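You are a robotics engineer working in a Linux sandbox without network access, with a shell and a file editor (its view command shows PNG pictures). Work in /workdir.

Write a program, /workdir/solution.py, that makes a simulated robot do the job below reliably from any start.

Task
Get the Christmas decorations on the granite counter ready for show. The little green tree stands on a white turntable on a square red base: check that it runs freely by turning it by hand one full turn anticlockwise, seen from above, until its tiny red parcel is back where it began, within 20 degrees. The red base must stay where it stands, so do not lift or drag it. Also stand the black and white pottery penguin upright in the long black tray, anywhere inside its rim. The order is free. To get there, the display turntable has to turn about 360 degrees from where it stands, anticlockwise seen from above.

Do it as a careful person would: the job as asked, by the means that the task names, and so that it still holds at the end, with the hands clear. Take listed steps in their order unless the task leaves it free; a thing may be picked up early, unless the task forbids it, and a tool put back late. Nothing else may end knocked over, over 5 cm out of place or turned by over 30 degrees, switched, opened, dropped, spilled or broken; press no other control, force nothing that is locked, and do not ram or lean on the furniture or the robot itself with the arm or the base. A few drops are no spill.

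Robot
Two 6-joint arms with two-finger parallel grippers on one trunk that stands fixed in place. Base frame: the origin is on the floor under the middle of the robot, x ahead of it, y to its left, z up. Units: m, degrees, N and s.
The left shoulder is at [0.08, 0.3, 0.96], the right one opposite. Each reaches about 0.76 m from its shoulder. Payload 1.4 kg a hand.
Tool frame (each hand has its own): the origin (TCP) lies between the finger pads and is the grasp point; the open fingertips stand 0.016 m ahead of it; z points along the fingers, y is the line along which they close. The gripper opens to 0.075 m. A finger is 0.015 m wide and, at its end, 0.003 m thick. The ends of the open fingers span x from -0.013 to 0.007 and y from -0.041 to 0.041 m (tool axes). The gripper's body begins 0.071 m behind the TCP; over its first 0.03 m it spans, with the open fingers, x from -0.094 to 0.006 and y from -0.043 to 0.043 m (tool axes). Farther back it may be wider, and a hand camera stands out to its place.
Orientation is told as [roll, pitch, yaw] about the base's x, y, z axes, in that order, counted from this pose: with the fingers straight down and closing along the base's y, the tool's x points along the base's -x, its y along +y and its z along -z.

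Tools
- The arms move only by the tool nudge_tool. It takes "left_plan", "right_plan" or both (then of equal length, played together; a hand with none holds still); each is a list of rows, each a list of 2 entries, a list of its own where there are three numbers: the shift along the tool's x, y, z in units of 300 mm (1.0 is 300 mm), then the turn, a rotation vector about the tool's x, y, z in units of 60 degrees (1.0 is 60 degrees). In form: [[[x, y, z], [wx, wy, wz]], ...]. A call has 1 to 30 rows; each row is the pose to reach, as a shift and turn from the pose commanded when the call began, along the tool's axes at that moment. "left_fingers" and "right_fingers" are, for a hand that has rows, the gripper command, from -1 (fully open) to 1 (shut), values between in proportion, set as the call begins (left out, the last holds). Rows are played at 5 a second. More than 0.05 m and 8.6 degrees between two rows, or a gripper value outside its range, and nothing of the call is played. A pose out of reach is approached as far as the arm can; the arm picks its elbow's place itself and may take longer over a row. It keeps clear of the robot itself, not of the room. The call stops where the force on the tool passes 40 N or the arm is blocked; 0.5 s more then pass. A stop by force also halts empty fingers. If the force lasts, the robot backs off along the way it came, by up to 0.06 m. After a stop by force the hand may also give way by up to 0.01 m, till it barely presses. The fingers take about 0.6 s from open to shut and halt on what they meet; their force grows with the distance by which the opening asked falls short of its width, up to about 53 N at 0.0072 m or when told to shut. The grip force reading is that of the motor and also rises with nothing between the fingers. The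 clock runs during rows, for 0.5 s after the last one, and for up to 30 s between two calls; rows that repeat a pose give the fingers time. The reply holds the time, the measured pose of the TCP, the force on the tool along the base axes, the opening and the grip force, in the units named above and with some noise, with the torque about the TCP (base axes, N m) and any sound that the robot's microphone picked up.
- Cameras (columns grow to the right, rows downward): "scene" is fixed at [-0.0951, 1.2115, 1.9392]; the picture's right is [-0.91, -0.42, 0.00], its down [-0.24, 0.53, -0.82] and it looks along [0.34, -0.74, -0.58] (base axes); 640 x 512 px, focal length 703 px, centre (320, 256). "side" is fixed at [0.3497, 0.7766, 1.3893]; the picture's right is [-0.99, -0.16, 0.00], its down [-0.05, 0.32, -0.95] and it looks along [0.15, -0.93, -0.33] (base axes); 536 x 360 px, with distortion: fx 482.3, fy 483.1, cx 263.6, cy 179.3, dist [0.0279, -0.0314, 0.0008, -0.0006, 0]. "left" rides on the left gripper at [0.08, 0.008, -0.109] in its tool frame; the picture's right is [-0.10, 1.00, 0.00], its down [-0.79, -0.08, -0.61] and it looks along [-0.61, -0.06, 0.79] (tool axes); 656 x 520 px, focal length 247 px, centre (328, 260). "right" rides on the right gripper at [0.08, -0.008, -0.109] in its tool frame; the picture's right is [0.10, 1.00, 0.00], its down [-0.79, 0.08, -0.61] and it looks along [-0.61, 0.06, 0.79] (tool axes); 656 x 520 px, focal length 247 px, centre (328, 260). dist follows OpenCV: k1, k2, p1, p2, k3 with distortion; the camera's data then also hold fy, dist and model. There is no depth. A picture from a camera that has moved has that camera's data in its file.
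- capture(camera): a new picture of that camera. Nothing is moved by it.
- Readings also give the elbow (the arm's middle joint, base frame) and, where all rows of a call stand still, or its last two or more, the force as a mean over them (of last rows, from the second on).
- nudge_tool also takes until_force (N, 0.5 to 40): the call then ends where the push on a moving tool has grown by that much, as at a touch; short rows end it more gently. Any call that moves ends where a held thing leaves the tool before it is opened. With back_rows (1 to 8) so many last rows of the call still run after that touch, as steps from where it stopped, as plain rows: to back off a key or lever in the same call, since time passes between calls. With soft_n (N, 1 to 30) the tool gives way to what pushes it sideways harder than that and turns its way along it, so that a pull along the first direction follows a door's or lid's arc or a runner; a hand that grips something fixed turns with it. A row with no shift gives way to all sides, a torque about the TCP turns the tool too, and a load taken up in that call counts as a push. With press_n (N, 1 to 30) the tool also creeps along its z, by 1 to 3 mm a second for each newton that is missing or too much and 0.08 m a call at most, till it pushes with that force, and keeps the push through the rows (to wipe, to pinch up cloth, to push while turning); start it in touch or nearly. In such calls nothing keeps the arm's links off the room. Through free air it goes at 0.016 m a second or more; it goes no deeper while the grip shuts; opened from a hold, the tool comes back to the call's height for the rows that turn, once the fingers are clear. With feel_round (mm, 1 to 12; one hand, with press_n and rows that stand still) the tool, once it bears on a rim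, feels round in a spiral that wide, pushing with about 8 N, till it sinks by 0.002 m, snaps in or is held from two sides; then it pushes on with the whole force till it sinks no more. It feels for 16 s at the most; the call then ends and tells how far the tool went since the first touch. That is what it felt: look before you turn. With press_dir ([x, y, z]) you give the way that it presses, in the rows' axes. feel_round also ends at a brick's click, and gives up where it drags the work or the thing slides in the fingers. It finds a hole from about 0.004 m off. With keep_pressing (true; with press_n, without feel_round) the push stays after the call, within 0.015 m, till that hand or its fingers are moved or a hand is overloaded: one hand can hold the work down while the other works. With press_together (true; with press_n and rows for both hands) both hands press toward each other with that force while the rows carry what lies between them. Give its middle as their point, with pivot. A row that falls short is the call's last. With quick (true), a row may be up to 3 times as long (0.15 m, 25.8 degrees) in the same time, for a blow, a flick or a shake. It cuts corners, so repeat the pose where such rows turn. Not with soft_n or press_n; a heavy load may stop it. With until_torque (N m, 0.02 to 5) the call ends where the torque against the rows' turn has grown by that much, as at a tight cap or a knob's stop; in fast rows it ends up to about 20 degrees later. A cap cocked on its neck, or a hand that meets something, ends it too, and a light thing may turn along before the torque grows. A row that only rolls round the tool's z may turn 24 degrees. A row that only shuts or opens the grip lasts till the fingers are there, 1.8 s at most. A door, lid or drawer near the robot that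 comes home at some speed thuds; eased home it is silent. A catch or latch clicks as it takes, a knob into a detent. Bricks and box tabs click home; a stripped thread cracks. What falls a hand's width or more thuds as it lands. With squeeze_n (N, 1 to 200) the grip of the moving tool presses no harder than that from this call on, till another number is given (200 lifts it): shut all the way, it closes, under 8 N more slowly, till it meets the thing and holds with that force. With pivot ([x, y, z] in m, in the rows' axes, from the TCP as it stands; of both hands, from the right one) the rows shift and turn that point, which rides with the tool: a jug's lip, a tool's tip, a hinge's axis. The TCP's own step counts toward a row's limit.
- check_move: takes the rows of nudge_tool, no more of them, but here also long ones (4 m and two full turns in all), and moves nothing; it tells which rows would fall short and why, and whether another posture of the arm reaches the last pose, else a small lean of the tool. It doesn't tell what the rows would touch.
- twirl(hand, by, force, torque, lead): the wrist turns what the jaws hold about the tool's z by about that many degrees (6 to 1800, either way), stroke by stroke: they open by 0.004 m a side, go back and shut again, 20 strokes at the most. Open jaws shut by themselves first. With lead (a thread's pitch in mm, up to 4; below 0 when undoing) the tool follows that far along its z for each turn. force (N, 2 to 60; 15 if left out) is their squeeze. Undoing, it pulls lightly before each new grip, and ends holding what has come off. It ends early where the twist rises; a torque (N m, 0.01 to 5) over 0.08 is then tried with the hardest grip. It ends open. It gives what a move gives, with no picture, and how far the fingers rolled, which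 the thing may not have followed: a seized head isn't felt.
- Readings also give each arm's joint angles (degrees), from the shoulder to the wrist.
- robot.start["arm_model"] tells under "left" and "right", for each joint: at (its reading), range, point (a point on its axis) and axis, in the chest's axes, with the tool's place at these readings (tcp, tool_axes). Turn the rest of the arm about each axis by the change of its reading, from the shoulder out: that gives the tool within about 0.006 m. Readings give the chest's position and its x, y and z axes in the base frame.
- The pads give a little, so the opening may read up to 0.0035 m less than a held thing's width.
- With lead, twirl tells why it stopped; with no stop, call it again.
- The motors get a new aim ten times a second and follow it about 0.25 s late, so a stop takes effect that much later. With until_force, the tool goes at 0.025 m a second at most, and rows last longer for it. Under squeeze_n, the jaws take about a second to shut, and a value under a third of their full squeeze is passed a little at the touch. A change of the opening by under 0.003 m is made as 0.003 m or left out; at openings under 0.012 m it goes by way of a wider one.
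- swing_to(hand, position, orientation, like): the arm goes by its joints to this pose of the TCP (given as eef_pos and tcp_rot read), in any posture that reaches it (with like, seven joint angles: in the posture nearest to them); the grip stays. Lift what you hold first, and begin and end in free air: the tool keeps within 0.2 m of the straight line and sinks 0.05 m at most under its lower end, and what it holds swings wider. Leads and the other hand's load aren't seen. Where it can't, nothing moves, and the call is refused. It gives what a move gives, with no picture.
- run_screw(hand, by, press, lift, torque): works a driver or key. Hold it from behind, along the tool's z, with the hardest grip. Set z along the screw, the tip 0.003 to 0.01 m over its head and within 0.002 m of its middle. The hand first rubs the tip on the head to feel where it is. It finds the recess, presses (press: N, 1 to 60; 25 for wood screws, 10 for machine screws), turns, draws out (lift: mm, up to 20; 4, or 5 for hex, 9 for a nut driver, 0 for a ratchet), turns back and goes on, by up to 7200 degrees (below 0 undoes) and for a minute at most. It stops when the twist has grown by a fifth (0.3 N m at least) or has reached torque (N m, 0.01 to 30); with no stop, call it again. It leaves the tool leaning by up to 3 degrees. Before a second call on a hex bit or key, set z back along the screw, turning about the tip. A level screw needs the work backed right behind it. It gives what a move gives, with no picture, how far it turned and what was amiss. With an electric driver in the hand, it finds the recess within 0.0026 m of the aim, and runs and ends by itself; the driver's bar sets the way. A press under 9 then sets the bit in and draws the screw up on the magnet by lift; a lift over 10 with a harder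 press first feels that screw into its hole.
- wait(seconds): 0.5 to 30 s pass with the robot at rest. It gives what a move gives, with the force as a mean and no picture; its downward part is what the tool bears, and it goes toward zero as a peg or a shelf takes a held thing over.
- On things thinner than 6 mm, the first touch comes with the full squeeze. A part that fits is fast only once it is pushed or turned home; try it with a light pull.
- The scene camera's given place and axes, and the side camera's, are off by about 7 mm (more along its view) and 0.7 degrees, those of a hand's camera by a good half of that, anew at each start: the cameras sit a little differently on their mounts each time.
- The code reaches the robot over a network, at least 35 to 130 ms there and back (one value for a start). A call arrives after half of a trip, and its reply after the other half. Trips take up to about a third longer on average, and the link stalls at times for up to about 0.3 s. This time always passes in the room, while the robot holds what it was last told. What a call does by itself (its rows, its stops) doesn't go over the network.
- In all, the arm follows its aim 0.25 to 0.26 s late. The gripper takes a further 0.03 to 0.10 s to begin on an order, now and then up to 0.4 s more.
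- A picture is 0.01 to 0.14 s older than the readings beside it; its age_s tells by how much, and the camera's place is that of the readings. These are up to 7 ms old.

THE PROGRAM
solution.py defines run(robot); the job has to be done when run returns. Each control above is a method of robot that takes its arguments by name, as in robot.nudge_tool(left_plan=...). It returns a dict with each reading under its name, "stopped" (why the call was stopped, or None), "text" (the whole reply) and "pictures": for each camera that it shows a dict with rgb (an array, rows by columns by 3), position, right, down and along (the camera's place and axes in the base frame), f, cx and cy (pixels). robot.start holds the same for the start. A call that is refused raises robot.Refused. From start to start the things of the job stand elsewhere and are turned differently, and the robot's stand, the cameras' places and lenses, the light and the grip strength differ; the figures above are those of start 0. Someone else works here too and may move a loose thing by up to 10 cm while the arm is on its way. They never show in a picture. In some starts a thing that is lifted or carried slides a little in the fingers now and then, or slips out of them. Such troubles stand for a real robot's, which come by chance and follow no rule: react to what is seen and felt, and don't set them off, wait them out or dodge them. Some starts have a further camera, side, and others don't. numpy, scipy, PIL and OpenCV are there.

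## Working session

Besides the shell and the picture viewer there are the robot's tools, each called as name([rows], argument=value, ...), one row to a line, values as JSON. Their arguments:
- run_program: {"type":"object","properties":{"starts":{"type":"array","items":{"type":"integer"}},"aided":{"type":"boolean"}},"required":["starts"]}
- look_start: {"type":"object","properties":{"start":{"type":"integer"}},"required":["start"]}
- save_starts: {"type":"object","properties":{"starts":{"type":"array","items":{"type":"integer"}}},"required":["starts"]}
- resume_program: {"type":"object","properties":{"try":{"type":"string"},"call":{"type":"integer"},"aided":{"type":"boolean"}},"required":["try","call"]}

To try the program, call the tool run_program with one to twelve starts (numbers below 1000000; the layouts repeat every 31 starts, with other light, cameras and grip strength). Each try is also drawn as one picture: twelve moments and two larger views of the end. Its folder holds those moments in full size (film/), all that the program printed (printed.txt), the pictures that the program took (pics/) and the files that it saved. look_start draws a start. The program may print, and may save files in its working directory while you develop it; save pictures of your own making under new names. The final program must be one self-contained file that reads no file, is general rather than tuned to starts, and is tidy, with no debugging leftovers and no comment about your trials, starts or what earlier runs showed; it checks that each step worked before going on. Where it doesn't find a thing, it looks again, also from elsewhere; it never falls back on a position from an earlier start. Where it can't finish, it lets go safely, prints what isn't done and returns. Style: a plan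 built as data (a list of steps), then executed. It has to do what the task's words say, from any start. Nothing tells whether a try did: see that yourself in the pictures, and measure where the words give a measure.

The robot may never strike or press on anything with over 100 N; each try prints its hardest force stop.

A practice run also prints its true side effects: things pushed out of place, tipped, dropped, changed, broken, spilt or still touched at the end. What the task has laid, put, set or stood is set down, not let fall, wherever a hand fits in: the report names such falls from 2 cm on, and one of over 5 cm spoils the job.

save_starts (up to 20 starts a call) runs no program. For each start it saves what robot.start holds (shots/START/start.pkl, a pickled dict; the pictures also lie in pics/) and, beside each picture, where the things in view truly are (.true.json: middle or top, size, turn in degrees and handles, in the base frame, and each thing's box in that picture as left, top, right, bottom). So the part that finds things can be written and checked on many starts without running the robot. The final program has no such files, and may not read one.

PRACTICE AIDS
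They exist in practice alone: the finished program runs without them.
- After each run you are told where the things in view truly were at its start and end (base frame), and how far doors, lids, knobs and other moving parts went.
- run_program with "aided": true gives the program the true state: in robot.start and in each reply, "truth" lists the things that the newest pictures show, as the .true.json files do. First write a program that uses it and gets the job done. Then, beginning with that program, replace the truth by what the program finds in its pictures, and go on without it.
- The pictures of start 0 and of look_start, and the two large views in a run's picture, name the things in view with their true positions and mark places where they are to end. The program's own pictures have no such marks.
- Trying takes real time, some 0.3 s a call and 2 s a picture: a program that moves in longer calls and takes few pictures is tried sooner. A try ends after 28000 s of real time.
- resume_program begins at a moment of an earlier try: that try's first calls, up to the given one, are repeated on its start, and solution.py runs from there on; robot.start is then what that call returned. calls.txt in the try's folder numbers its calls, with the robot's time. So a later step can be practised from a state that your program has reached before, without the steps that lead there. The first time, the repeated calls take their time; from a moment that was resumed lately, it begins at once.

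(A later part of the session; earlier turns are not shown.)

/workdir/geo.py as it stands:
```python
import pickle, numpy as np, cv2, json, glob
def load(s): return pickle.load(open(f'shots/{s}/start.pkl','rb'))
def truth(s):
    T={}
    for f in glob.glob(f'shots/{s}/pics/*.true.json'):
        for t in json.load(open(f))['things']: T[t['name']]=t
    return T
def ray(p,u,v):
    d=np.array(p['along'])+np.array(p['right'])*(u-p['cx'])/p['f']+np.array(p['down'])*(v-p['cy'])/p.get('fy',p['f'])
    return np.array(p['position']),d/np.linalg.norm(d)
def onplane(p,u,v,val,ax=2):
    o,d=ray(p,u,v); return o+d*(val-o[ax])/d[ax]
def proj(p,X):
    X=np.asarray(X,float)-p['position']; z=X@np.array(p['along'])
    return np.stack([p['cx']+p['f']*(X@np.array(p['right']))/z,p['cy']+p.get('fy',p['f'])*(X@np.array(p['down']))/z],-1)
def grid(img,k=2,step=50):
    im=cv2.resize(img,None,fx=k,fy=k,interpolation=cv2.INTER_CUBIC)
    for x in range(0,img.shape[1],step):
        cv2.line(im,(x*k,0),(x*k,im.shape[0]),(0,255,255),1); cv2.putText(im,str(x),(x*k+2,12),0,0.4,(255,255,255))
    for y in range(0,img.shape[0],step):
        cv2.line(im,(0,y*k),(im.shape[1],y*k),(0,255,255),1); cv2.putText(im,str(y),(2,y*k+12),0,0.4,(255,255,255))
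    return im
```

View /tmp/a.png

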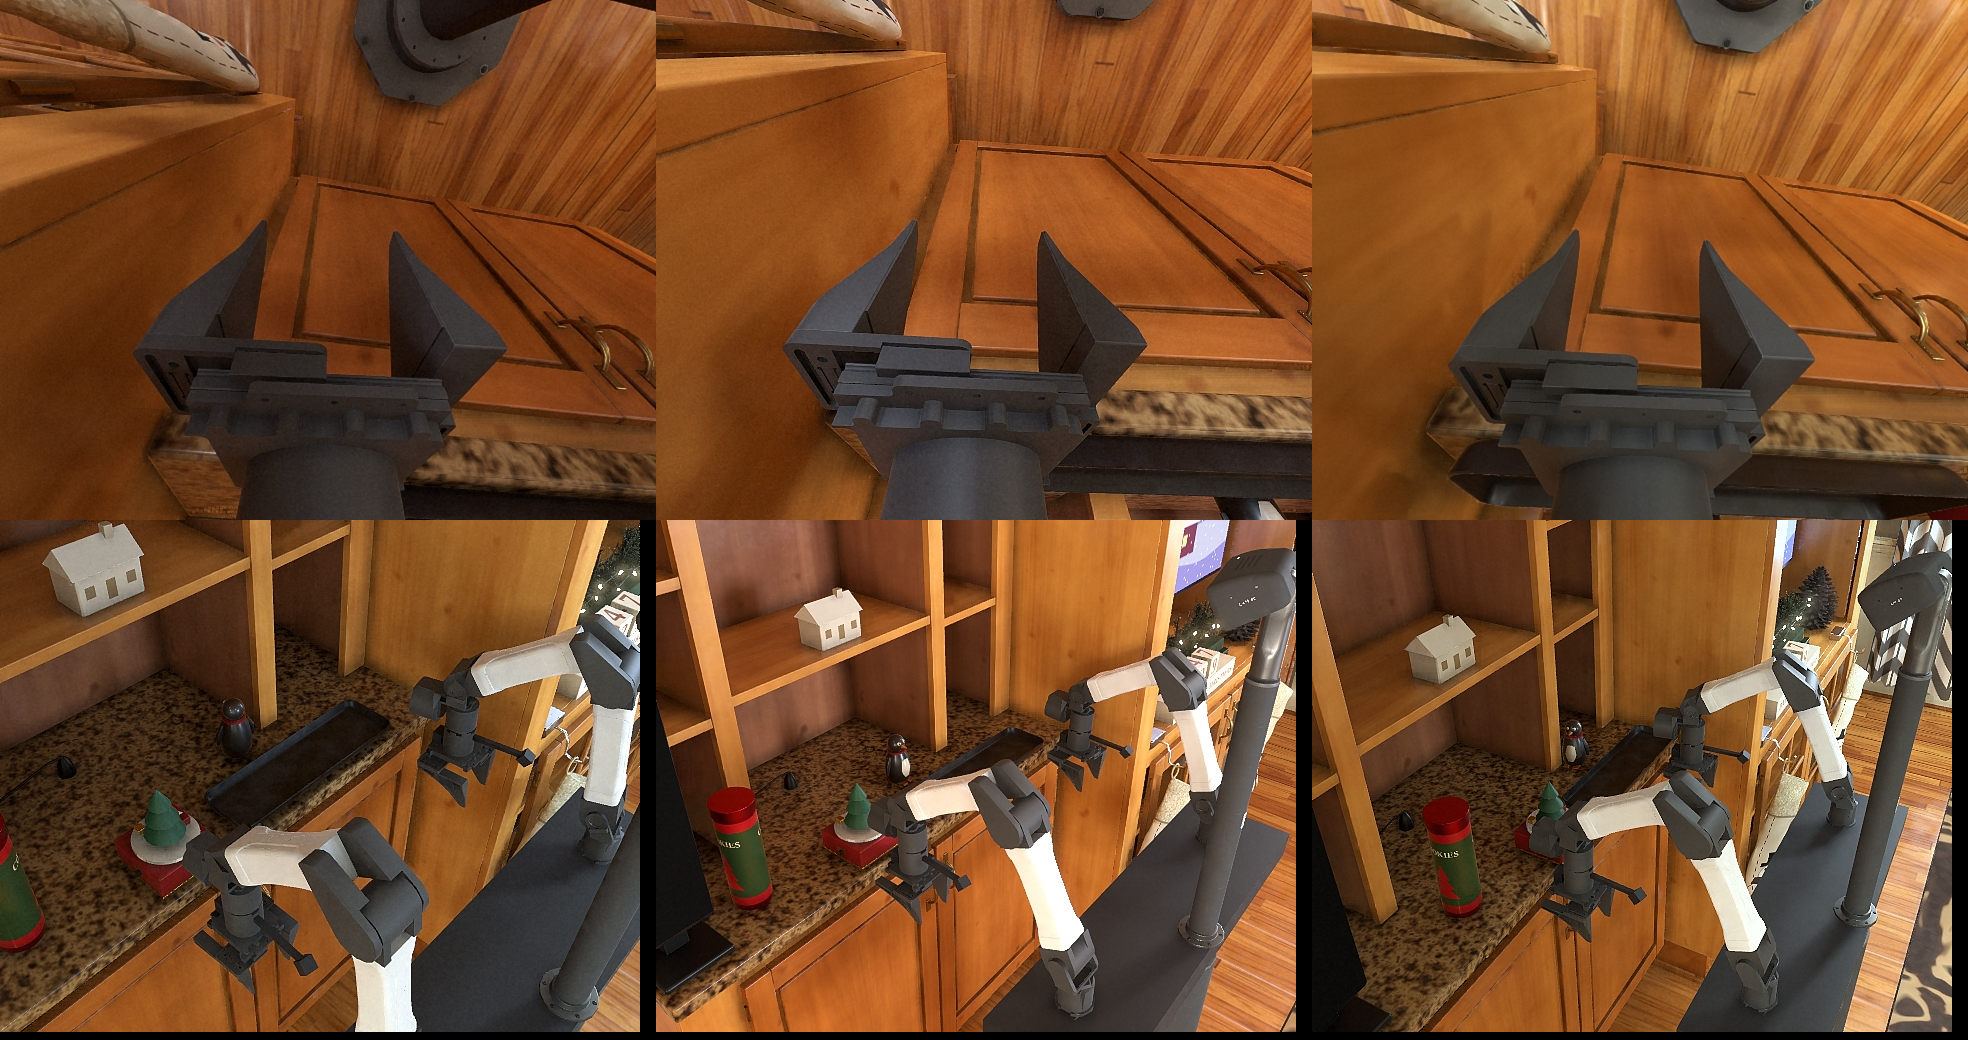

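```bash
cd /workdir; cat > kin.py <<'E'
import numpy as np
from scipy.spatial.transform import Rotation as Rot
from scipy.optimize import least_squares
R0=np.diag([-1.,1,-1])
def rpy2R(r): return Rot.from_euler('xyz',r,degrees=True).as_matrix()@R0
def R2rpy(R): return Rot.from_matrix(R@R0.T).as_euler('xyz',degrees=True)
def hand(az,dip,roll=0):
    "fingers point to azimuth az, dip degrees below the horizontal"
    return rpy2R([0,-(90-dip),az])@Rot.from_euler('z',roll,degrees=True).as_matrix()
class Arm:
    def __init__(s,start,side):
        m=start['arm_model'][side]; idx=[0,1,3,4,5,6]
        c=np.array(start['chest position'])
        s.at=np.array(m['at'])[idx]; s.rng=np.array(m['range'])[idx]
        s.pt=np.array(m['point'])[idx]+c; s.ax=np.array(m['axis'])[idx]; s.ax/=np.linalg.norm(s.ax,axis=1)[:,None]
        s.tcp=np.array(m['tcp'])+c; s.R=Rot.from_matrix(np.array(m['tool_axes']).T).as_matrix()
    def fk(s,q,pts=False):
        R=np.eye(3);t=np.zeros(3);P=[];A=[]
        Rs=Rot.from_rotvec(s.ax*np.radians(q-s.at)[:,None]).as_matrix()
        for i in range(6):
            P.append(R@s.pt[i]+t);A.append(R@s.ax[i])
            t=t+R@(s.pt[i]-Rs[i]@s.pt[i]);R=R@Rs[i]
        if pts: return R@s.tcp+t,R@s.R,np.array(P),np.array(A)
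        return R@s.tcp+t,R@s.R
    def ik(s,p,R,q0=None):
        q=np.array([0,40,80,0,90,0.]) if q0 is None else np.array(q0,float)
        for it in range(60):
            pp,RR,P,A=s.fk(q,True)
            e=np.r_[p-pp,0.2*Rot.from_matrix(R@RR.T).as_rotvec()]
            if np.linalg.norm(e)<2e-4: break
            J=np.vstack([np.cross(A,pp-P).T,0.2*A.T])
            dq=np.degrees(np.linalg.solve(J.T@J+1e-4*np.eye(6),J.T@e))
            q=np.clip(q+dq*min(1,20/np.abs(dq).max()),s.rng[:,0],s.rng[:,1])
        return q,np.linalg.norm(e)
E
python3 -c "
from geo import *; from kin import *
np.set_printoptions(precision=3,suppress=True,linewidth=150)
d=load(0); A=Arm(d,'left')
print(np.linalg.norm(np.diff(A.pt,axis=0),axis=1))
print(rpy2R(d['left_tcp_rot']),A.R)
for j3 in (2,10,15,20,25,30,40): 
    p,R,P,_=A.fk(np.array([0,80,j3,0,90,0.]),True); print(j3,np.linalg.norm(P[3]-P[1]))
for s in range(31):
    d=load(s);T=truth(s);out=[]
    P=np.array(T['pottery penguin']['centre']);P[2]=1.034
    D=np.array(T['turning tree display']['centre']);D[2]=1.0
    for X in (P,D):
      for side in('left','right'):
        A=Arm(d,side); az=np.degrees(np.arctan2(*(X-A.pt[0])[1::-1]))
        best=None
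        for dip in range(-10,91,2):
            q,e=A.ik(X,hand(az,dip))
            if e<5e-4 and q[2]>20: best=dip
        out.append((side[0],round(float(np.linalg.norm((X-A.pt[0])[:2])),3),round(az),best))
    print(s,out)
"

```

```text
[0.046 0.264 0.252 0.084 0.053]
[[-1.     0.009  0.005]
 [ 0.009  1.    -0.005]
 [-0.005 -0.005 -1.   ]] [[-1.     0.009  0.005]
 [ 0.009  1.    -0.005]
 [-0.005 -0.005 -1.   ]]
2 0.5135339665437385
10 0.5159672382727049
15 0.5162124404488381
20 0.5154755195716563
25 0.5137578806338026
30 0.5110627984871208
40 0.5027627130564897
0 [('l', 0.718, -30, 16), ('r', 0.667, 21, 28), ('l', 0.507, -15, 66), ('r', 0.678, 44, 30)]
1 [('l', 0.673, -29, 28), ('r', 0.648, 25, 34), ('l', 0.491, -4, 70), ('r', 0.752, 49, 8)]
2 [('l', 0.704, -29, 20), ('r', 0.667, 23, 28), ('l', 0.499, -11, 68), ('r', 0.702, 46, 24)]
3 [('l', 0.678, -26, 26), ('r', 0.679, 26, 26), ('l', 0.49, 0, 70), ('r', 0.776, 51, -8)]
4 [('l', 0.673, -24, 28), ('r', 0.696, 28, 22), ('l', 0.49, -2, 70), ('r', 0.764, 50, 2)]
5 [('l', 0.694, -26, 22), ('r', 0.689, 25, 24), ('l', 0.492, -5, 70), ('r', 0.743, 49, 12)]
6 [('l', 0.685, -26, 24), ('r', 0.689, 26, 24), ('l', 0.491, -4, 70), ('r', 0.75, 49, 8)]
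7 [('l', 0.813, -35, None), ('r', 0.681, 12, 26), ('l', 0.583, -22, 50), ('r', 0.66, 35, 34)]
8 [('l', 0.738, -32, 10), ('r', 0.659, 18, 30), ('l', 0.493, -7, 68), ('r', 0.73, 48, 16)]
9 [('l', 0.732, -31, 12), ('r', 0.663, 19, 30), ('l', 0.512, -17, 66), ('r', 0.667, 43, 32)]
10 [('l', 0.697, -26, 22), ('r', 0.691, 25, 24), ('l', 0.491, -4, 70), ('r', 0.751, 49, 8)]
11 [('l', 0.763, -37, -2), ('r', 0.63, 13, 36), ('l', 0.541, -25, 60), ('r', 0.614, 37, 44)]
12 [('l', 0.755, -34, 2), ('r', 0.65, 16, 32), ('l', 0.533, -23, 60), ('r', 0.627, 39, 42)]
13 [('l', 0.705, -20, 20), ('r', 0.75, 28, 6), ('l', 0.54, -1, 60), ('r', 0.8, 48, None)]
14 [('l', 0.685, -24, 24), ('r', 0.704, 27, 20), ('l', 0.491, 3, 70), ('r', 0.797, 52, None)]
15 [('l', 0.705, -29, 20), ('r', 0.671, 23, 28), ('l', 0.49, 3, 70), ('r', 0.792, 52, None)]
16 [('l', 0.643, -19, 34), ('r', 0.722, 33, 14), ('l', 0.491, -3, 70), ('r', 0.753, 49, 8)]
17 [('l', 0.721, -35, 14), ('r', 0.615, 17, 40), ('l', 0.505, -14, 66), ('r', 0.685, 44, 28)]
18 [('l', 0.704, -28, 20), ('r', 0.675, 23, 26), ('l', 0.491, -3, 70), ('r', 0.757, 50, 6)]
19 [('l', 0.702, -28, 20), ('r', 0.672, 23, 28), ('l', 0.497, -10, 68), ('r', 0.711, 46, 22)]
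20 [('l', 0.762, -34, 0), ('r', 0.652, 15, 32), ('l', 0.527, -22, 62), ('r', 0.636, 40, 40)]
21 [('l', 0.794, -33, None), ('r', 0.691, 14, 24), ('l', 0.559, -15, 56), ('r', 0.705, 40, 24)]
22 [('l', 0.702, -30, 20), ('r', 0.657, 22, 32), ('l', 0.492, -5, 70), ('r', 0.743, 49, 12)]
23 [('l', 0.73, -31, 12), ('r', 0.668, 20, 28), ('l', 0.521, -20, 64), ('r', 0.647, 41, 38)]
24 [('l', 0.769, -33, -6), ('r', 0.674, 16, 28), ('l', 0.533, -13, 60), ('r', 0.708, 43, 22)]
25 [('l', 0.816, -34, None), ('r', 0.695, 12, 22), ('l', 0.559, -15, 56), ('r', 0.707, 40, 22)]
26 [('l', 0.746, -25, 6), ('r', 0.737, 23, 10), ('l', 0.541, 3, 60), ('r', 0.831, 49, None)]
27 [('l', 0.658, -25, 30), ('r', 0.675, 28, 26), ('l', 0.491, -3, 70), ('r', 0.752, 49, 8)]
28 [('l', 0.658, -21, 30), ('r', 0.718, 31, 16), ('l', 0.49, -1, 70), ('r', 0.766, 50, 0)]
29 [('l', 0.69, -31, 24), ('r', 0.635, 22, 36), ('l', 0.494, -7, 68), ('r', 0.727, 48, 16)]
30 [('l', 0.746, -35, 6), ('r', 0.633, 16, 36), ('l', 0.494, -8, 68), ('r', 0.724, 47, 18)]
```

```bash
cd /workdir; cat > xlib.py <<'E'
import pickle, time
np.set_printoptions(precision=4,suppress=True,linewidth=170)
class X:
    def __init__(s,robot):
        s.r=robot; s.last=robot.start; s.log=[]
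        s.cmd={h:s.meas(h) for h in('left','right')}
    def meas(s,h): return np.array(s.last[h+'_eef_pos']),rpy2R(s.last[h+'_tcp_rot'])
    def rows(s,h,poses):
        p0,R0_=s.cmd[h]
        return [[list(R0_.T@(p-p0)/0.3),list(np.degrees(Rot.from_matrix(R0_.T@R).as_rotvec())/60)] for p,R in poses]
    def line(s,h,p,R,step=0.03,dstep=6,hold=1,frm=None):
        p0,Ra=frm or s.cmd[h]; w=Rot.from_matrix(Ra.T@R).as_rotvec()
        n=max(1,int(np.ceil(max(np.linalg.norm(p-p0)/step,np.degrees(np.linalg.norm(w))/dstep))))
        return [(p0+(p-p0)*k/n,Ra@Rot.from_rotvec(w*k/n).as_matrix()) for k in range(1,n+1)]+[(p,R)]*hold
    def play(s,h,poses,fingers=None,tag='',**kw):
        while poses:
            part,poses=poses[:30],poses[30:]
            a={h+'_plan':s.rows(h,part)}
            if fingers is not None: a[h+'_fingers']=fingers
            s.last=s.r.nudge_tool(**a,**kw); s.cmd[h]=part[-1]
            s.show(h,tag)
            if s.last['stopped']: break
        return s.last
    def show(s,h,tag=''):
        p,R=s.meas(h);pc,Rc=s.cmd[h]
        print(f"{tag} t={s.last['t']} {h} at {p} err mm {np.round((p-pc)*1000,1)} deg {np.round(np.degrees(Rot.from_matrix(R@Rc.T).as_rotvec()),1)} F {s.last[h+'_wrist_force']} w {s.last[h+'_width']} g {s.last[h+'_grasp_force']} stop {s.last['stopped']} pics {list(s.last.get('pictures',{}))}")
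    def go(s,h,p,R=None,fingers=None,step=0.03,dstep=6,hold=1,tag='',**kw):
        return s.play(h,s.line(h,np.array(p,float),s.cmd[h][1] if R is None else R,step,dstep,hold),fingers,tag,**kw)
    def snap(s,cam,tag=''):
        s.last2=r=s.r.capture(camera=cam); s.log.append((tag,cam,{k:v for k,v in r.items()},dict(s.cmd))); return r
    def save(s): pickle.dump(s.log,open('log.pkl','wb'))
def tr(r,name):
    t=r.get('truth')
    if isinstance(t,dict): t=t.get('things',t)
    for x in t or []:
        if x['name']==name: return x
E
cat > e1.py <<'E'
def run(robot):
    x=X(robot)
    print(robot.start.keys()); print(str(robot.start['truth'])[:600])
    D=np.array(tr(robot.start,'turning tree display')['centre']); P=np.array(tr(robot.start,'pottery penguin')['centre'])
    for h in('left','right'):
        p,R=x.cmd[h]
        x.go(h,[0.31,p[1],1.0],hand(0,90))
        print(x.last['text'])
        x.go(h,[0.40,p[1],1.16],hand(0,55))
        r=x.snap(h,'up'); print(r['text'])
    for dip,dx,dz in[(60,-.12,.22),(60,-.08,.13),(60,-.07,.07),(45,-.08,.07),(45,-.09,.12),(30,-.1,.1)]:
        x.go('left',D+[dx,0.02,dz],hand(-15,dip)); x.snap('left','D')
        x.snap('side','D')
    x.go('left',D+[-.1,0,.12],hand(-45,40));x.snap('left','D')
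    x.go('left',D+[-.1,-.04,.12],hand(15,40),fingers=1);x.snap('left','D')
    x.go('left',[.35,.3,1.15],hand(0,55),fingers=-1);x.snap('left','D')
    az=21;u=np.array([np.cos(np.radians(az)),np.sin(np.radians(az)),0])
    for dip,b,z in[(50,.2,1.15),(35,.15,1.12),(25,.1,1.08),(25,.06,1.06)]:
        q=P-b*u;q[2]=z
        x.go('right',q,hand(az,dip)); x.snap('right','P')
    x.snap('scene')
    x.save()
E
cat kin.py xlib.py e1.py > solution.py
```

```text
(no output)
```

run_program(starts=[0], aided=true)

```text
start 0: the program ran to its end; ended at 34 s after 39 calls; force stops 0; side effects: none; picture: runs/003_start0/film.png
truly, at the start (base frame, m): display turntable middle [0.55, 0.167, 1.014], turned to 0.0 degrees (shut 0.0, open 360.0); pottery penguin middle [0.682, -0.059, 0.994], turned 82.0 degrees; black tray top [0.546, -0.133, 0.938], turned 88.0 degrees; turning display switch middle [0.545, 0.231, 0.958], slid to 0.0 (shut 0.0, open 0.01); turning tree display middle [0.55, 0.168, 0.959], turned -90.0 degrees; left stocking holder middle [0.245, -0.59, 0.893], turned -90.0 degrees; long black tray middle [0.546, -0.133, 0.945], turned 88.0 degrees; stocking loop middle [0.21, -0.591, 0.844], turned -91.0 degrees; tall cookie tin middle [0.6, 0.413, 1.048], turned -90.0 degrees; cookie tin lid middle [0.6, 0.413, 1.155], turned -90.0 degrees; near cupboard left door middle [0.493, 0.348, 0.509], turned to 0.0 degrees (shut 0.0, open 88.0); left christmas stocking middle [0.212, -0.588, 0.558], its own corners [[0.249, -0.492, 0.457], [0.196, -0.63, 0.342], [0.167, -0.702, 0.735], [0.212, -0.588, 0.821]], 20% lying open; near cupboard right door middle [0.493, -0.17, 0.509], turned to 0.0 degrees (shut 0.0, open 88.0)
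truly, at the end (base frame, m): display turntable middle [0.55, 0.167, 1.014], turned to 0.0 degrees (shut 0.0, open 360.0); pottery penguin middle [0.682, -0.059, 0.994], turned 82.0 degrees; black tray top [0.546, -0.133, 0.938], turned 88.0 degrees; long black tray middle [0.546, -0.133, 0.945], turned 88.0 degrees; turning tree display middle [0.55, 0.168, 0.959], turned -90.0 degrees; cookie tin lid middle [0.6, 0.413, 1.155], turned -90.0 degrees; tall cookie tin middle [0.6, 0.413, 1.048], turned -90.0 degrees; turning display switch middle [0.545, 0.231, 0.958], slid to 0.0 (shut 0.0, open 0.01); ceramic cottage middle [0.75, 0.097, 1.354], turned -90.0 degrees; candle snuffer middle [0.85, 0.282, 0.956], turned -90.0 degrees
truly, parts that move: display turntable turns from 0 (shut) to 360 (open) degrees: 0 at the start, 0 to 0 on the way, 0 at the end; turning display switch slides from 0 (shut) to 10 (open) mm: 0 at the start, 0 to 0 on the way, 0 at the end; near cupboard left door turns from 0 (shut) to 88 (open) degrees: 0 at the start, 0 to 0 on the way, 0 at the end; near cupboard right door turns from 0 (shut) to 88 (open) degrees: 0 at the start, 0 to 0 on the way, 0 at the end
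nt angles: [0.3, 5.0, 0.0, 59.0, 81.2, 90.3, 0.2]
left_elbow: [0.103, 0.3, 1.223]
right_eef_pos: [0.3097, -0.3004, 0.9942]
right_tcp_rot: [0.3, 0.8, 0.1]
right_wrist_force: [0.2, -0.2, -1.2]
right_torque: [0.03, -0.04, -0.03]
right_width: 0.0749
right_grasp_force: 0.0
right_joint angles: [-0.2, 5.4, 0.0, 95.8, 79.5, 89.7, -0.3]
right_elbow: [0.1049, -0.2999, 1.2231]
right joints allow a turn about the tool's z of: [120.0, -120.0]
chest position: [0.0001, -0.0001, 0.9601]
chest axes: [[1.0, 0.0, 0.0], [0.0, 1.0, 0.0], [0.0, 0.0, 1.0]]
 t=8.0 right at [ 0.3984 -0.3014  1.1582] err mm [-1.6 -0.9 -1.8] deg [-0.1  0.3 -0.1] F [-2.4, 0.6, -4.1] w 0.0749 g 0.2 stop None pics []
taken
 t=9.3 left at [0.4104 0.2532 1.1696] err mm [-19.6  65.2  -9.4] deg [-0.6 -3.6  8.5] F [-3.6, 0.7, -6.2] w 0.0749 g 0.0 stop None pics []
 t=11.2 left at [0.457  0.2586 1.0799] err mm [-13.   70.6  -9.1] deg [-0.5 -3.2  9. ] F [2.0, -0.9, 2.5] w 0.0749 g 0.0 stop None pics []
 t=13.1 left at [0.4702 0.2584 1.0223] err mm [-9.8 70.4 -6.7] deg [-0.6 -3.3  8.9] F [1.8, -0.1, 1.9] w 0.0749 g 0.1 stop None pics []
 t=14.8 left at [0.461  0.2581 1.0173] err mm [ -9.   70.1 -11.7] deg [-0.4 -2.3  8.8] F [1.8, -0.7, 1.4] w 0.0749 g 0.1 stop None pics []
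 t=16.4 left at [0.4481 0.2564 1.0628] err mm [-11.9  68.4 -16.2] deg [-0.2 -2.6  8.6] F [-0.5, 1.0, -2.4] w 0.0749 g 0.2 stop None pics []
 t=18.2 left at [0.4377 0.2568 1.0453] err mm [-12.3  68.8 -13.7] deg [-0.2 -2.5  8.5] F [5.5, -0.3, 2.5] w 0.0749 g 0.0 stop None pics []
 t=20.6 left at [0.4394 0.2341 1.0678] err mm [-10.6  66.1 -11.2] deg [-0.7 -3.3  8.9] F [-2.5, -2.1, -2.3] w 0.0749 g 0.1 stop None pics []
 t=23.8 left at [0.4452 0.198  1.0677] err mm [ -4.8  70.  -11.3] deg [-0.7 -3.4  8.6] F [-2.6, 2.4, -2.8] w 0.0 g 37.0 stop None pics []
 t=26.4 left at [0.3208 0.3487 1.1285] err mm [-29.2  48.7 -21.5] deg [-0.5 -3.   8.9] F [-2.8, -0.7, -7.4] w 0.0749 g 0.0 stop None pics []
 t=28.8 right at [ 0.4944 -0.1325  1.1508] err mm [-0.9 -1.8  0.8] deg [ 0.5 -0.6 -0.5] F [-0.2, -1.0, 0.0] w 0.0749 g 0.1 stop None pics []
 t=30.5 right at [ 0.5448 -0.1132  1.1143] err mm [ 2.8 -0.4 -5.7] deg [-0.1  0.5 -0.3] F [4.8, 2.1, 3.0] w 0.0749 g 0.1 stop None pics []
 t=32.1 right at [ 0.5865 -0.0959  1.0881] err mm [-2.1 -1.1  8.1] deg [ 0.3 -0.6 -0.2] F [0.6, -1.3, 2.2] w 0.0749 g 0.0 stop None pics []
 t=33.5 right at [ 0.6219 -0.0825  1.0627] err mm [-4.1 -2.   2.7] deg [ 0.1  0.  -0.2] F [-5.4, -1.7, -2.0] w 0.0749 g 0.1 stop None pics []
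```

```bash
cd /workdir/runs/003_start0; ls . pics; head -c 5000 printed.txt; cat calls.txt | head -20
```

```text
.:
calls.txt
film
film.png
log.pkl
pics
printed.txt
solution.py

pics:
000_left.json
000_left.png
000_right.json
000_right.png
000_scene.json
000_scene.png
000_side.json
000_side.png
003_left.json
003_left.png
007_right.json
007_right.png
009_left.json
009_left.png
010_side.json
010_side.png
013_left.json
013_left.png
014_side.json
014_side.png
016_left.json
016_left.png
017_side.json
017_side.png
019_left.json
019_left.png
020_side.json
020_side.png
023_left.json
023_left.png
024_side.json
024_side.png
026_left.json
026_left.png
027_side.json
027_side.png
029_left.json
029_left.png
032_left.json
032_left.png
034_left.json
034_left.png
037_right.json
037_right.png
039_right.json
039_right.png
041_right.json
041_right.png
043_right.json
043_right.png
044_scene.json
044_scene.png
dict_keys(['stopped', 'text', 't', 'left_eef_pos', 'left_tcp_rot', 'left_wrist_force', 'left_torque', 'left_width', 'left_grasp_force', 'left_joint angles', 'left_elbow', 'right_eef_pos', 'right_tcp_rot', 'right_wrist_force', 'right_torque', 'right_width', 'right_grasp_force', 'right_joint angles', 'right_elbow', 'chest position', 'chest axes', 'truth', 'pictures', 'arm_model'])
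[{'name': 'display turntable', 'centre': [0.55, 0.167, 1.014], 'moves': 'turns', 'axis': [0.0, 0.0, 1.0], 'pivot': [0.55, 0.168, 0.933], 'now': 0.0, 'shut_open': [0.0, 360.0]}, {'name': 'pottery penguin', 'centre': [0.682, -0.059, 0.994], 'size': [0.082, 0.067, 0.121], 'yaw': 82.0, 'tilt': 0, 'foot_top_z': [0.934, 1.055]}, {'name': 'black tray', 'top': [0.546, -0.133, 0.938], 'size': [0.386, 0.106], 'yaw': 88.0}, {'name': 'turning display switch', 'centre': [0.545, 0.231, 0.958], 'handles': [[0.545, 0.233, 0.958]], 'moves': 'slides', 'axis': [1.0, 0.0, 0.0], 'now': 0.0, 'shut_open': [0.0, 0.01
 t=1.7 left at [0.3084 0.2971 0.9961] err mm [-1.6 -1.3 -3.9] deg [-0.2  0.9 -0.2] F [-0.3, 0.4, -1.8] w 0.0749 g 0.1 stop None pics []
t: 1.7
left_eef_pos: [0.3084, 0.2971, 0.9961]
left_tcp_rot: [-0.2, 0.9, -0.2]
left_wrist_force: [-0.3, 0.4, -1.8]
left_torque: [-0.02, -0.06, 0.0]
left_width: 0.0749
left_grasp_force: 0.1
left_joint angles: [0.5, 5.2, 0.0, 95.6, 80.0, 89.8, 0.3]
left_elbow: [0.104, 0.2999, 1.2229]
right_eef_pos: [0.3065, -0.3006, 0.8847]
right_tcp_rot: [0.3, -0.3, 0.1]
right_wrist_force: [0.2, 0.0, -0.1]
right_torque: [0.0, 0.0, 0.02]
right_width: 0.0749
right_grasp_force: 0.0
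right_joint angles: [-0.3, 7.9, 0.0, 118.4, 53.5, 89.7, -0.3]
right_elbow: [0.116, -0.2999, 1.222]
left joints allow a turn about the tool's z of: [120.0, -120.0]
chest position: [0.0001, -0.0001, 0.9601]
chest axes: [[1.0, 0.0, 0.0], [0.0, 1.0, 0.0], [0.0, 0.0, 1.0]]
 t=3.9 left at [0.3974 0.2987 1.1618] err mm [-2.6  0.3  1.8] deg [0.2 0.2 0. ] F [-3.0, 1.0, -5.6] w 0.0749 g 0.1 stop None pics []
taken
 t=5.7 right at [ 0.3097 -0.3004  0.9942] err mm [-0.3  0.1 -5.8] deg [0.3 0.8 0.1] F [0.2, -0.2, -1.2] w 0.0749 g 0.0 stop None pics []
t: 5.7
left_eef_pos: [0.3974, 0.2987, 1.1619]
left_tcp_rot: [0.2, -34.8, -0.1]
left_wrist_force: [-2.7, 0.3, -3.8]
left_torque: [-0.02, -0.01, -0.08]
left_width: 0.0749
left_grasp_force: 0.0
left_joint angles: [0.3, 5.0, 0.0, 59.0, 81.2, 90.3, 0.2]
left_elbow: [0.103, 0.3, 1.223]
right_eef_pos: [0.3097, -0.3004, 0.9942]
right_tcp_rot: [0.3, 0.8, 0.1]
right_wrist_force: [0.2, -0.2, -1.2]
right_torque: [0.03, -0.04, -0.03]
right_width: 0.0749
right_grasp_force: 0.0
right_joint angles: [-0.2, 5.4, 0.0, 95.8, 79.5, 89.7, -0.3]
right_elbow: [0.1049, -0.2999, 1.2231]
right joints allow a turn about the tool's z of: [120.0, -120.0]
chest position: [0.0001, -0.0001, 0.9601]
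chest axes: [[1.0, 0.0, 0.0], [0.0, 1.0, 0.0], [0.0, 0.0, 1.0]]
 t=8.0 right at [ 0.3984 -0.3014  1.1582] err mm [-1.6 -0.9 -1.8] deg [-0.1  0.3 -0.1] F [-2.4, 0.6, -4.1] w 0.0749 g 0.2 stop None pics []
taken
 t=9.3 left at [0.4104 0.2532 1.1696] err mm [-19.6  65.2  -9.4] deg [-0.6 -3.6  8.5] F [-3.6, 0.7, -6.2] w 0.0749 g 0.0 stop None pics []
 t=11.2 left at [0.457  0.2586 1.0799] err mm [-13.   70.6  -9.1] deg [-0.5 -3.2  9. ] F [2.0, -0.9, 2.5] w 0.0749 g 0.0 stop None pics []
 t=13.1 left at [0.4702 0.2584 1.0223] err mm [-9.8 70.4 -6.7] deg [-0.6 -3.3  8.9] F [1.8, -0.1, 1.9] w 0.0749 g 0.1 stop None pics []
 t=14.8 left at [0.461  0.2581 1.0173] err mm [ -9.   70.1 -11.7] deg [-0.4 -2.3  8.8] F [1.8, -0.7, 1.4] w 0.0749 g 0.1 stop None pics []
 t=16.4 left at [0.4481 0.2564 1.0628] err mm [-11.9  68.4 -16.2] deg [-0.2 -2.6  8.6] F [-0.5, 1.0, -2.4] w 0.0749 g 0.2 stop None pics []
 t=18.2 left at [0.4377 0.2568 1.0453] err mm [-12.3  68.8 -13.7] deg [-0.2 -2.5  8.5] F [5.5, -0.3, 2.5] w 0.0749 g 0.0 stop None pics []
 t=20.6 left at [0.4394 0.2341 1.0678] err mm [-10.6  66.1 -11.2] deg [-0.7 -3.3  8.9] F [-2.5, -2.1, -2.3] w 0.0749 g 0.1 stop None pics []
 t=23.8 left at [0.4452 0.198  1.0677] err mm [ -4.8  70.  -11.3] deg [-0.7 -3.4  8.6] F [-2.6, 2.4, -2.8] w 0.0 g 37.0 stop None pics []
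 t=26.4 left at [0.3208 0.3487 1.1285] err mm [-29.2  48.7 -21.5] deg [-0.5 -3.   8.9] F [-2.8, -0.7, -7.4] w 0.0749 g 0.0 stop None pics []
 t=28.8 right at [ 0.4944 -0.1325  1.1508] err mm [-0.9 -1.8  0.8] deg [ 0.5 -0.6 -0.5] F [-0.2, -1.0, 0.0] w 0.0749 g 0.1 stop None pics []
 t=30.5 right at [ 0.5448 -0.1132  1.1143] err mm [ 2.8 -0.4 -5.7] deg [-0.1  0.5 -0.3] F [4.8, 2.1, 3.0] w 0.0749 g 0.1 stop None pics []
 t=32.1 right at [ 0.5865 -0.0959  1.0881] err mm [-2.1 -1.1  8.1] deg [ 0.3 -0.6 -0.2] F [0.6, -1.3, 2.2] w 0.0749 g 0.0 stop None pics []
 t=33.5 right at [ 0.6219 -0.0825  1.0627] err mm [-4.1 -2.   2.7] deg [ 0.1  0.  -0.2] F [-5.4, -1.7, -2.0] w 0.0749 g 0.1 stop None pics []
1 1.7 s nudge_tool
2 3.9 s nudge_tool
3 4.1 s capture
4 5.7 s nudge_tool
5 8.0 s nudge_tool
6 8.2 s capture
7 9.3 s nudge_tool
8 9.4 s capture
9 9.6 s capture
10 11.2 s nudge_tool
11 11.4 s capture
12 11.6 s capture
13 13.1 s nudge_tool
14 13.2 s capture
15 13.3 s capture
16 14.8 s nudge_tool
17 15.0 s capture
18 15.1 s capture
19 16.4 s nudge_tool
20 16.5 s capture
```

View /workdir/runs/003_start0/film.png

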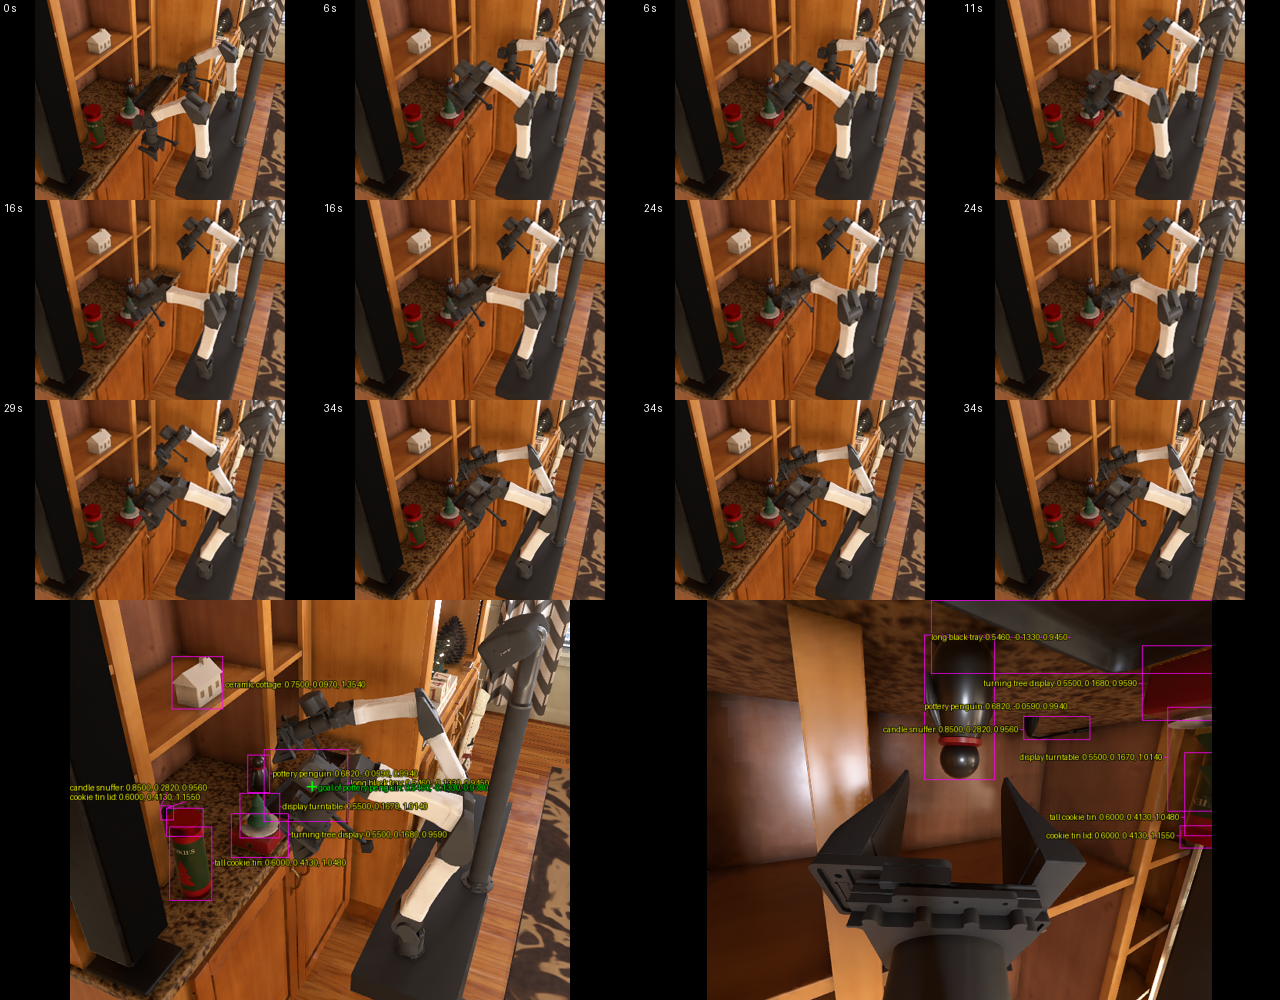

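```bash
cd /workdir; python3 -c "
from geo import *; from kin import *
np.set_printoptions(precision=3,suppress=True,linewidth=150)
d=load(0); A=Arm(d,'left')
print(A.ik(np.array([.43,.188,1.179]),hand(-15,60)))
L=pickle.load(open('runs/003_start0/log.pkl','rb'))
print(L[2][2]['left_joint angles'], L[2][2].keys())
"
cat > mont.py <<'E'
import sys,glob
from PIL import Image,ImageDraw
out=sys.argv[1];cols=int(sys.argv[2]);sc=float(sys.argv[3]);fs=sys.argv[4:]
w,h=int(656*sc),int(520*sc)
W=Image.new('RGB',(w*cols,h*((len(fs)+cols-1)//cols)))
for i,f in enumerate(fs):
    im=Image.open(f).convert('RGB')
    if 'left' in f or 'right' in f: im=im.rotate(180)
    im=im.resize((int(im.width*sc),int(im.height*sc)),Image.LANCZOS)
    ImageDraw.Draw(im).text((3,3),f[-28:],fill=(255,255,0))
    W.paste(im,((i%cols)*w,(i//cols)*h))
W.save(out)
E
cd runs/003_start0/pics; python3 /workdir/mont.py /tmp/a.png 3 1 003_left.png 007_right.png 009_left.png 013_left.png 016_left.png 019_left.png 029_left.png 032_left.png 037_right.png
```

```text
(array([17.067, 33.887,  9.259, 88.   , 91.042,  1.778]), np.float64(0.03627174195993232))Traceback (most recent call last):
  File "<string>", line 7, in <module>
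    print(L[2][2]['left_joint angles'], L[2][2].keys())
          ~~~~~~~^^^^^^^^^^^^^^^^^^^^^
KeyError: 'left_joint angles'
```

View /tmp/a.png

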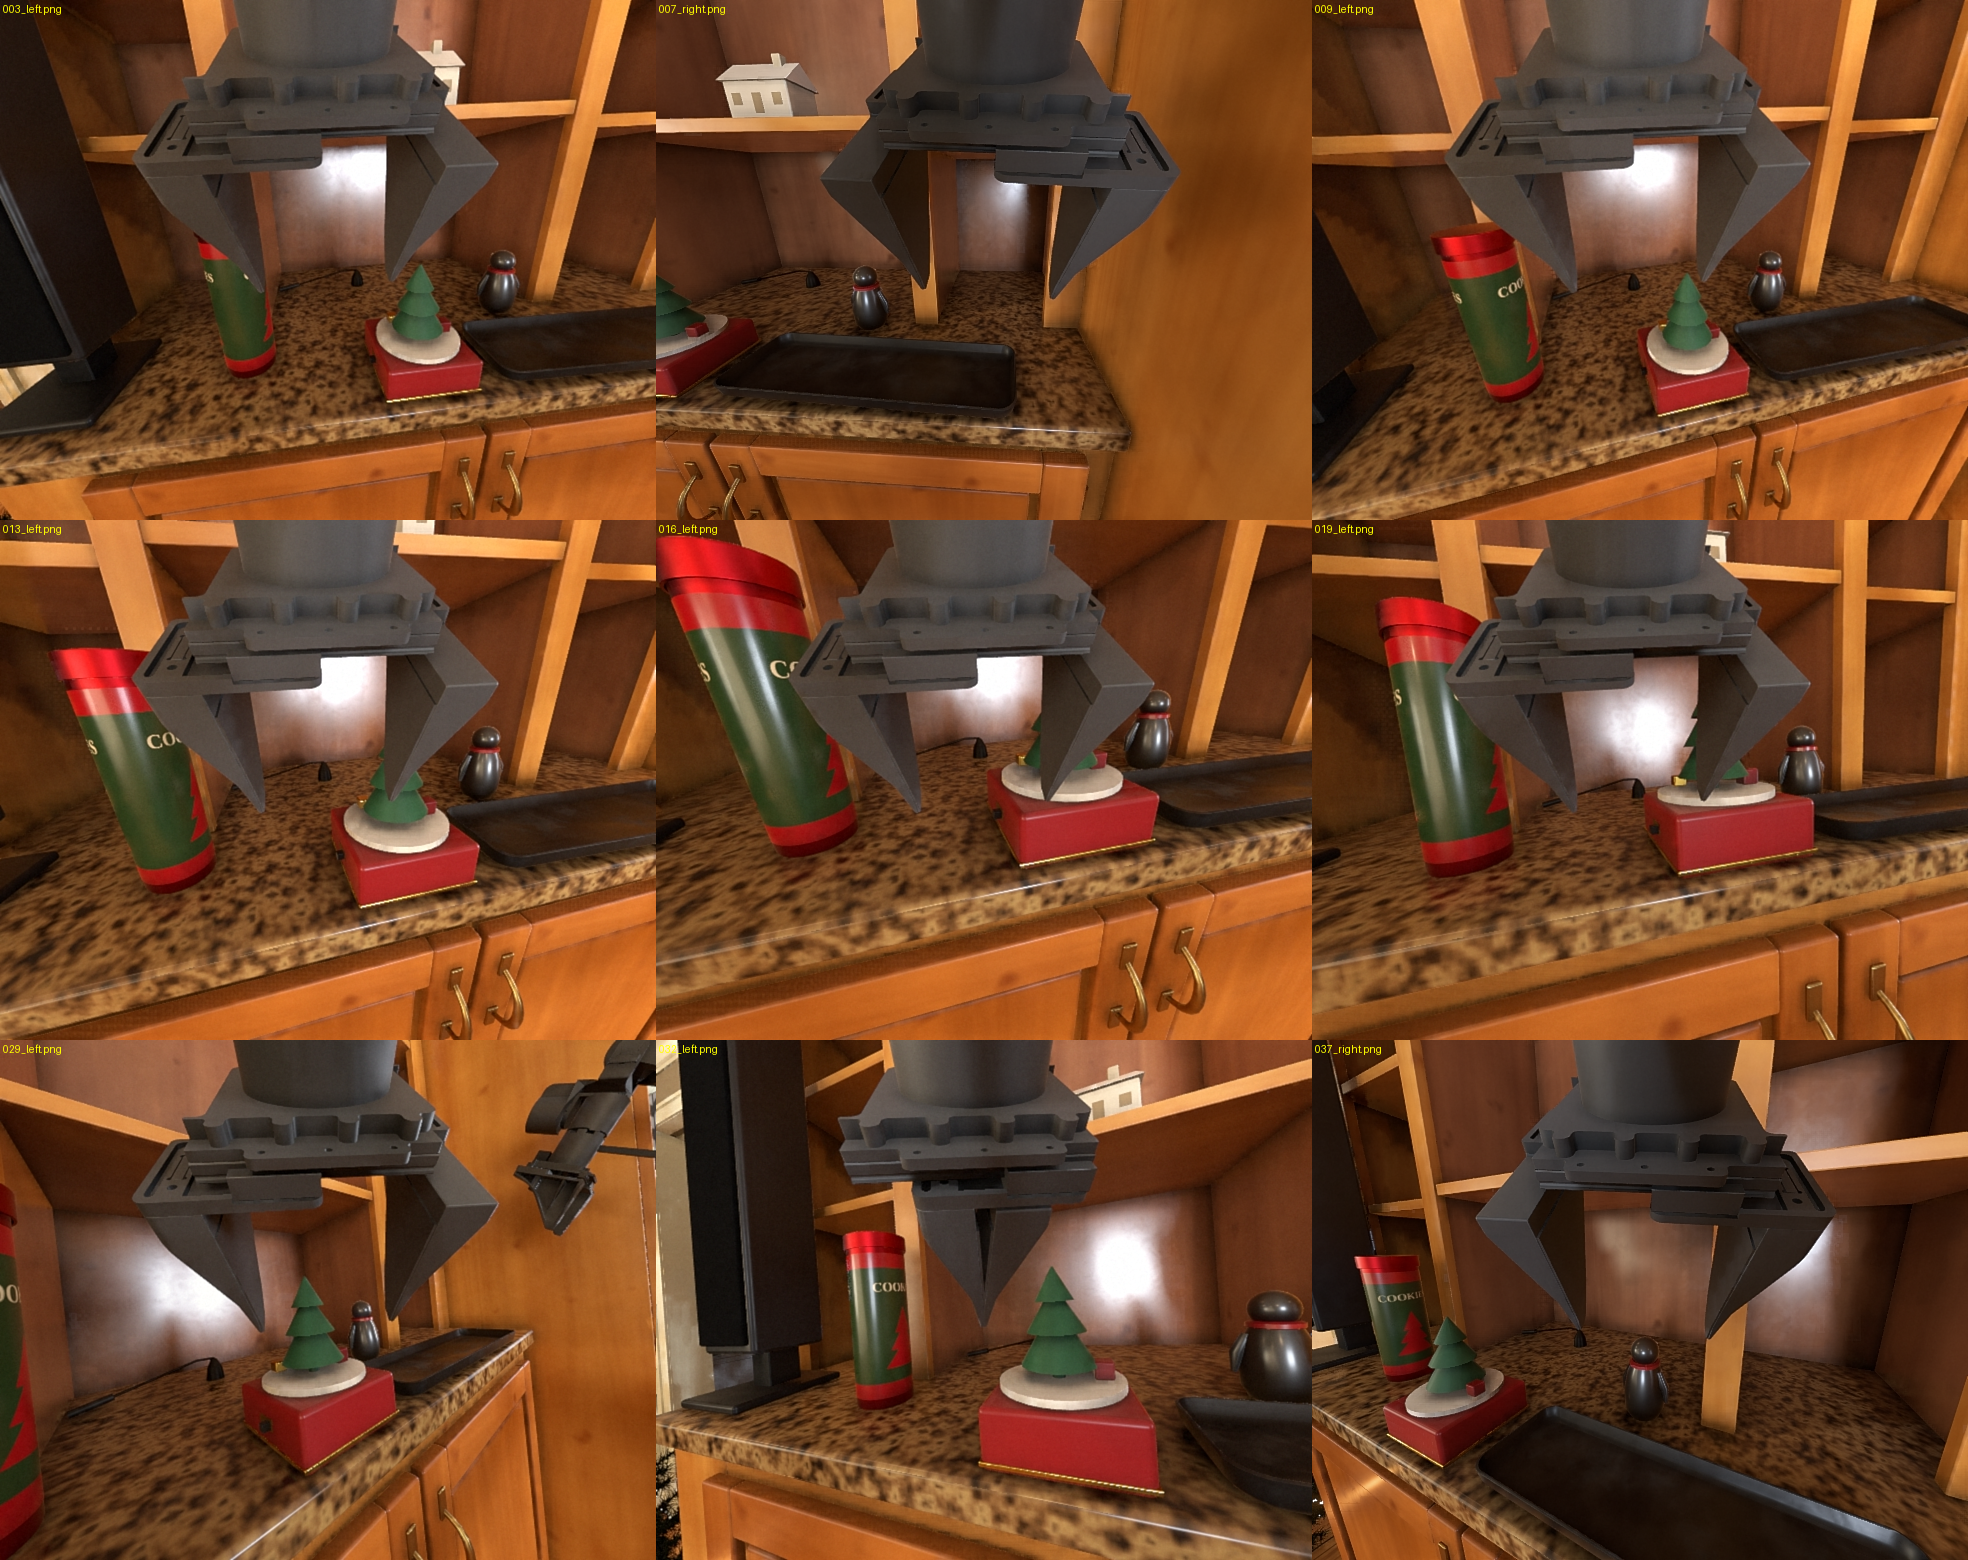

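```bash
cd /workdir; cat > zoom.py <<'E'
import sys,cv2,numpy as np
def zoom(img,x0,y0,x1,y1,k,step=10,gain=1.0):
    im=cv2.resize(img[y0:y1,x0:x1],None,fx=k,fy=k,interpolation=cv2.INTER_CUBIC)
    im=(255*(im/255.)**gain).astype(np.uint8)
    for x in range((x0+step-1)//step*step,x1,step):
        X=int((x-x0+.5)*k); cv2.line(im,(X,0),(X,8),(0,255,255),1); cv2.putText(im,str(x),(X-10,20),0,0.35,(255,255,255))
        for y in range((y0+step-1)//step*step,y1,step): cv2.circle(im,(X,int((y-y0+.5)*k)),1,(0,255,255),-1)
    for y in range((y0+step-1)//step*step,y1,step):
        Y=int((y-y0+.5)*k); cv2.line(im,(0,Y),(8,Y),(0,255,255),1); cv2.putText(im,str(y),(10,Y+4),0,0.35,(255,255,255))
    return im
if __name__=='__main__':
    a=sys.argv
    cv2.imwrite(a[1],zoom(cv2.imread(a[2]),*map(int,a[3:8]),gain=float(a[8]) if len(a)>8 else 1))
E
python3 zoom.py /tmp/a.png runs/003_start0/pics/032_left.png 140 55 350 305 6 0.8
python3 zoom.py /tmp/b.png runs/003_start0/pics/043_right.png 230 0 430 330 4 0.7
python3 -c "
import pickle
L=pickle.load(open('runs/003_start0/log.pkl','rb'))
print(L[2][2].keys(), L[2][2]['pictures']['left'].keys())"; cat runs/003_start0/pics/032_left.json
```

```text
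dict_keys(['stopped', 'text', 'taken', 'truth', 'pictures']) dict_keys(['position', 'right', 'down', 'along', 'f', 'cx', 'cy', 'age_s', 'rgb'])
{"position": [0.3179, 0.1503, 1.0704], "right": [-0.3457, 0.9371, 0.049], "down": [0.0051, -0.0503, 0.9987], "along": [0.9383, 0.3455, 0.0126], "f": 247.2, "cx": 328.0, "cy": 260.0, "age_s": 0.034}
```

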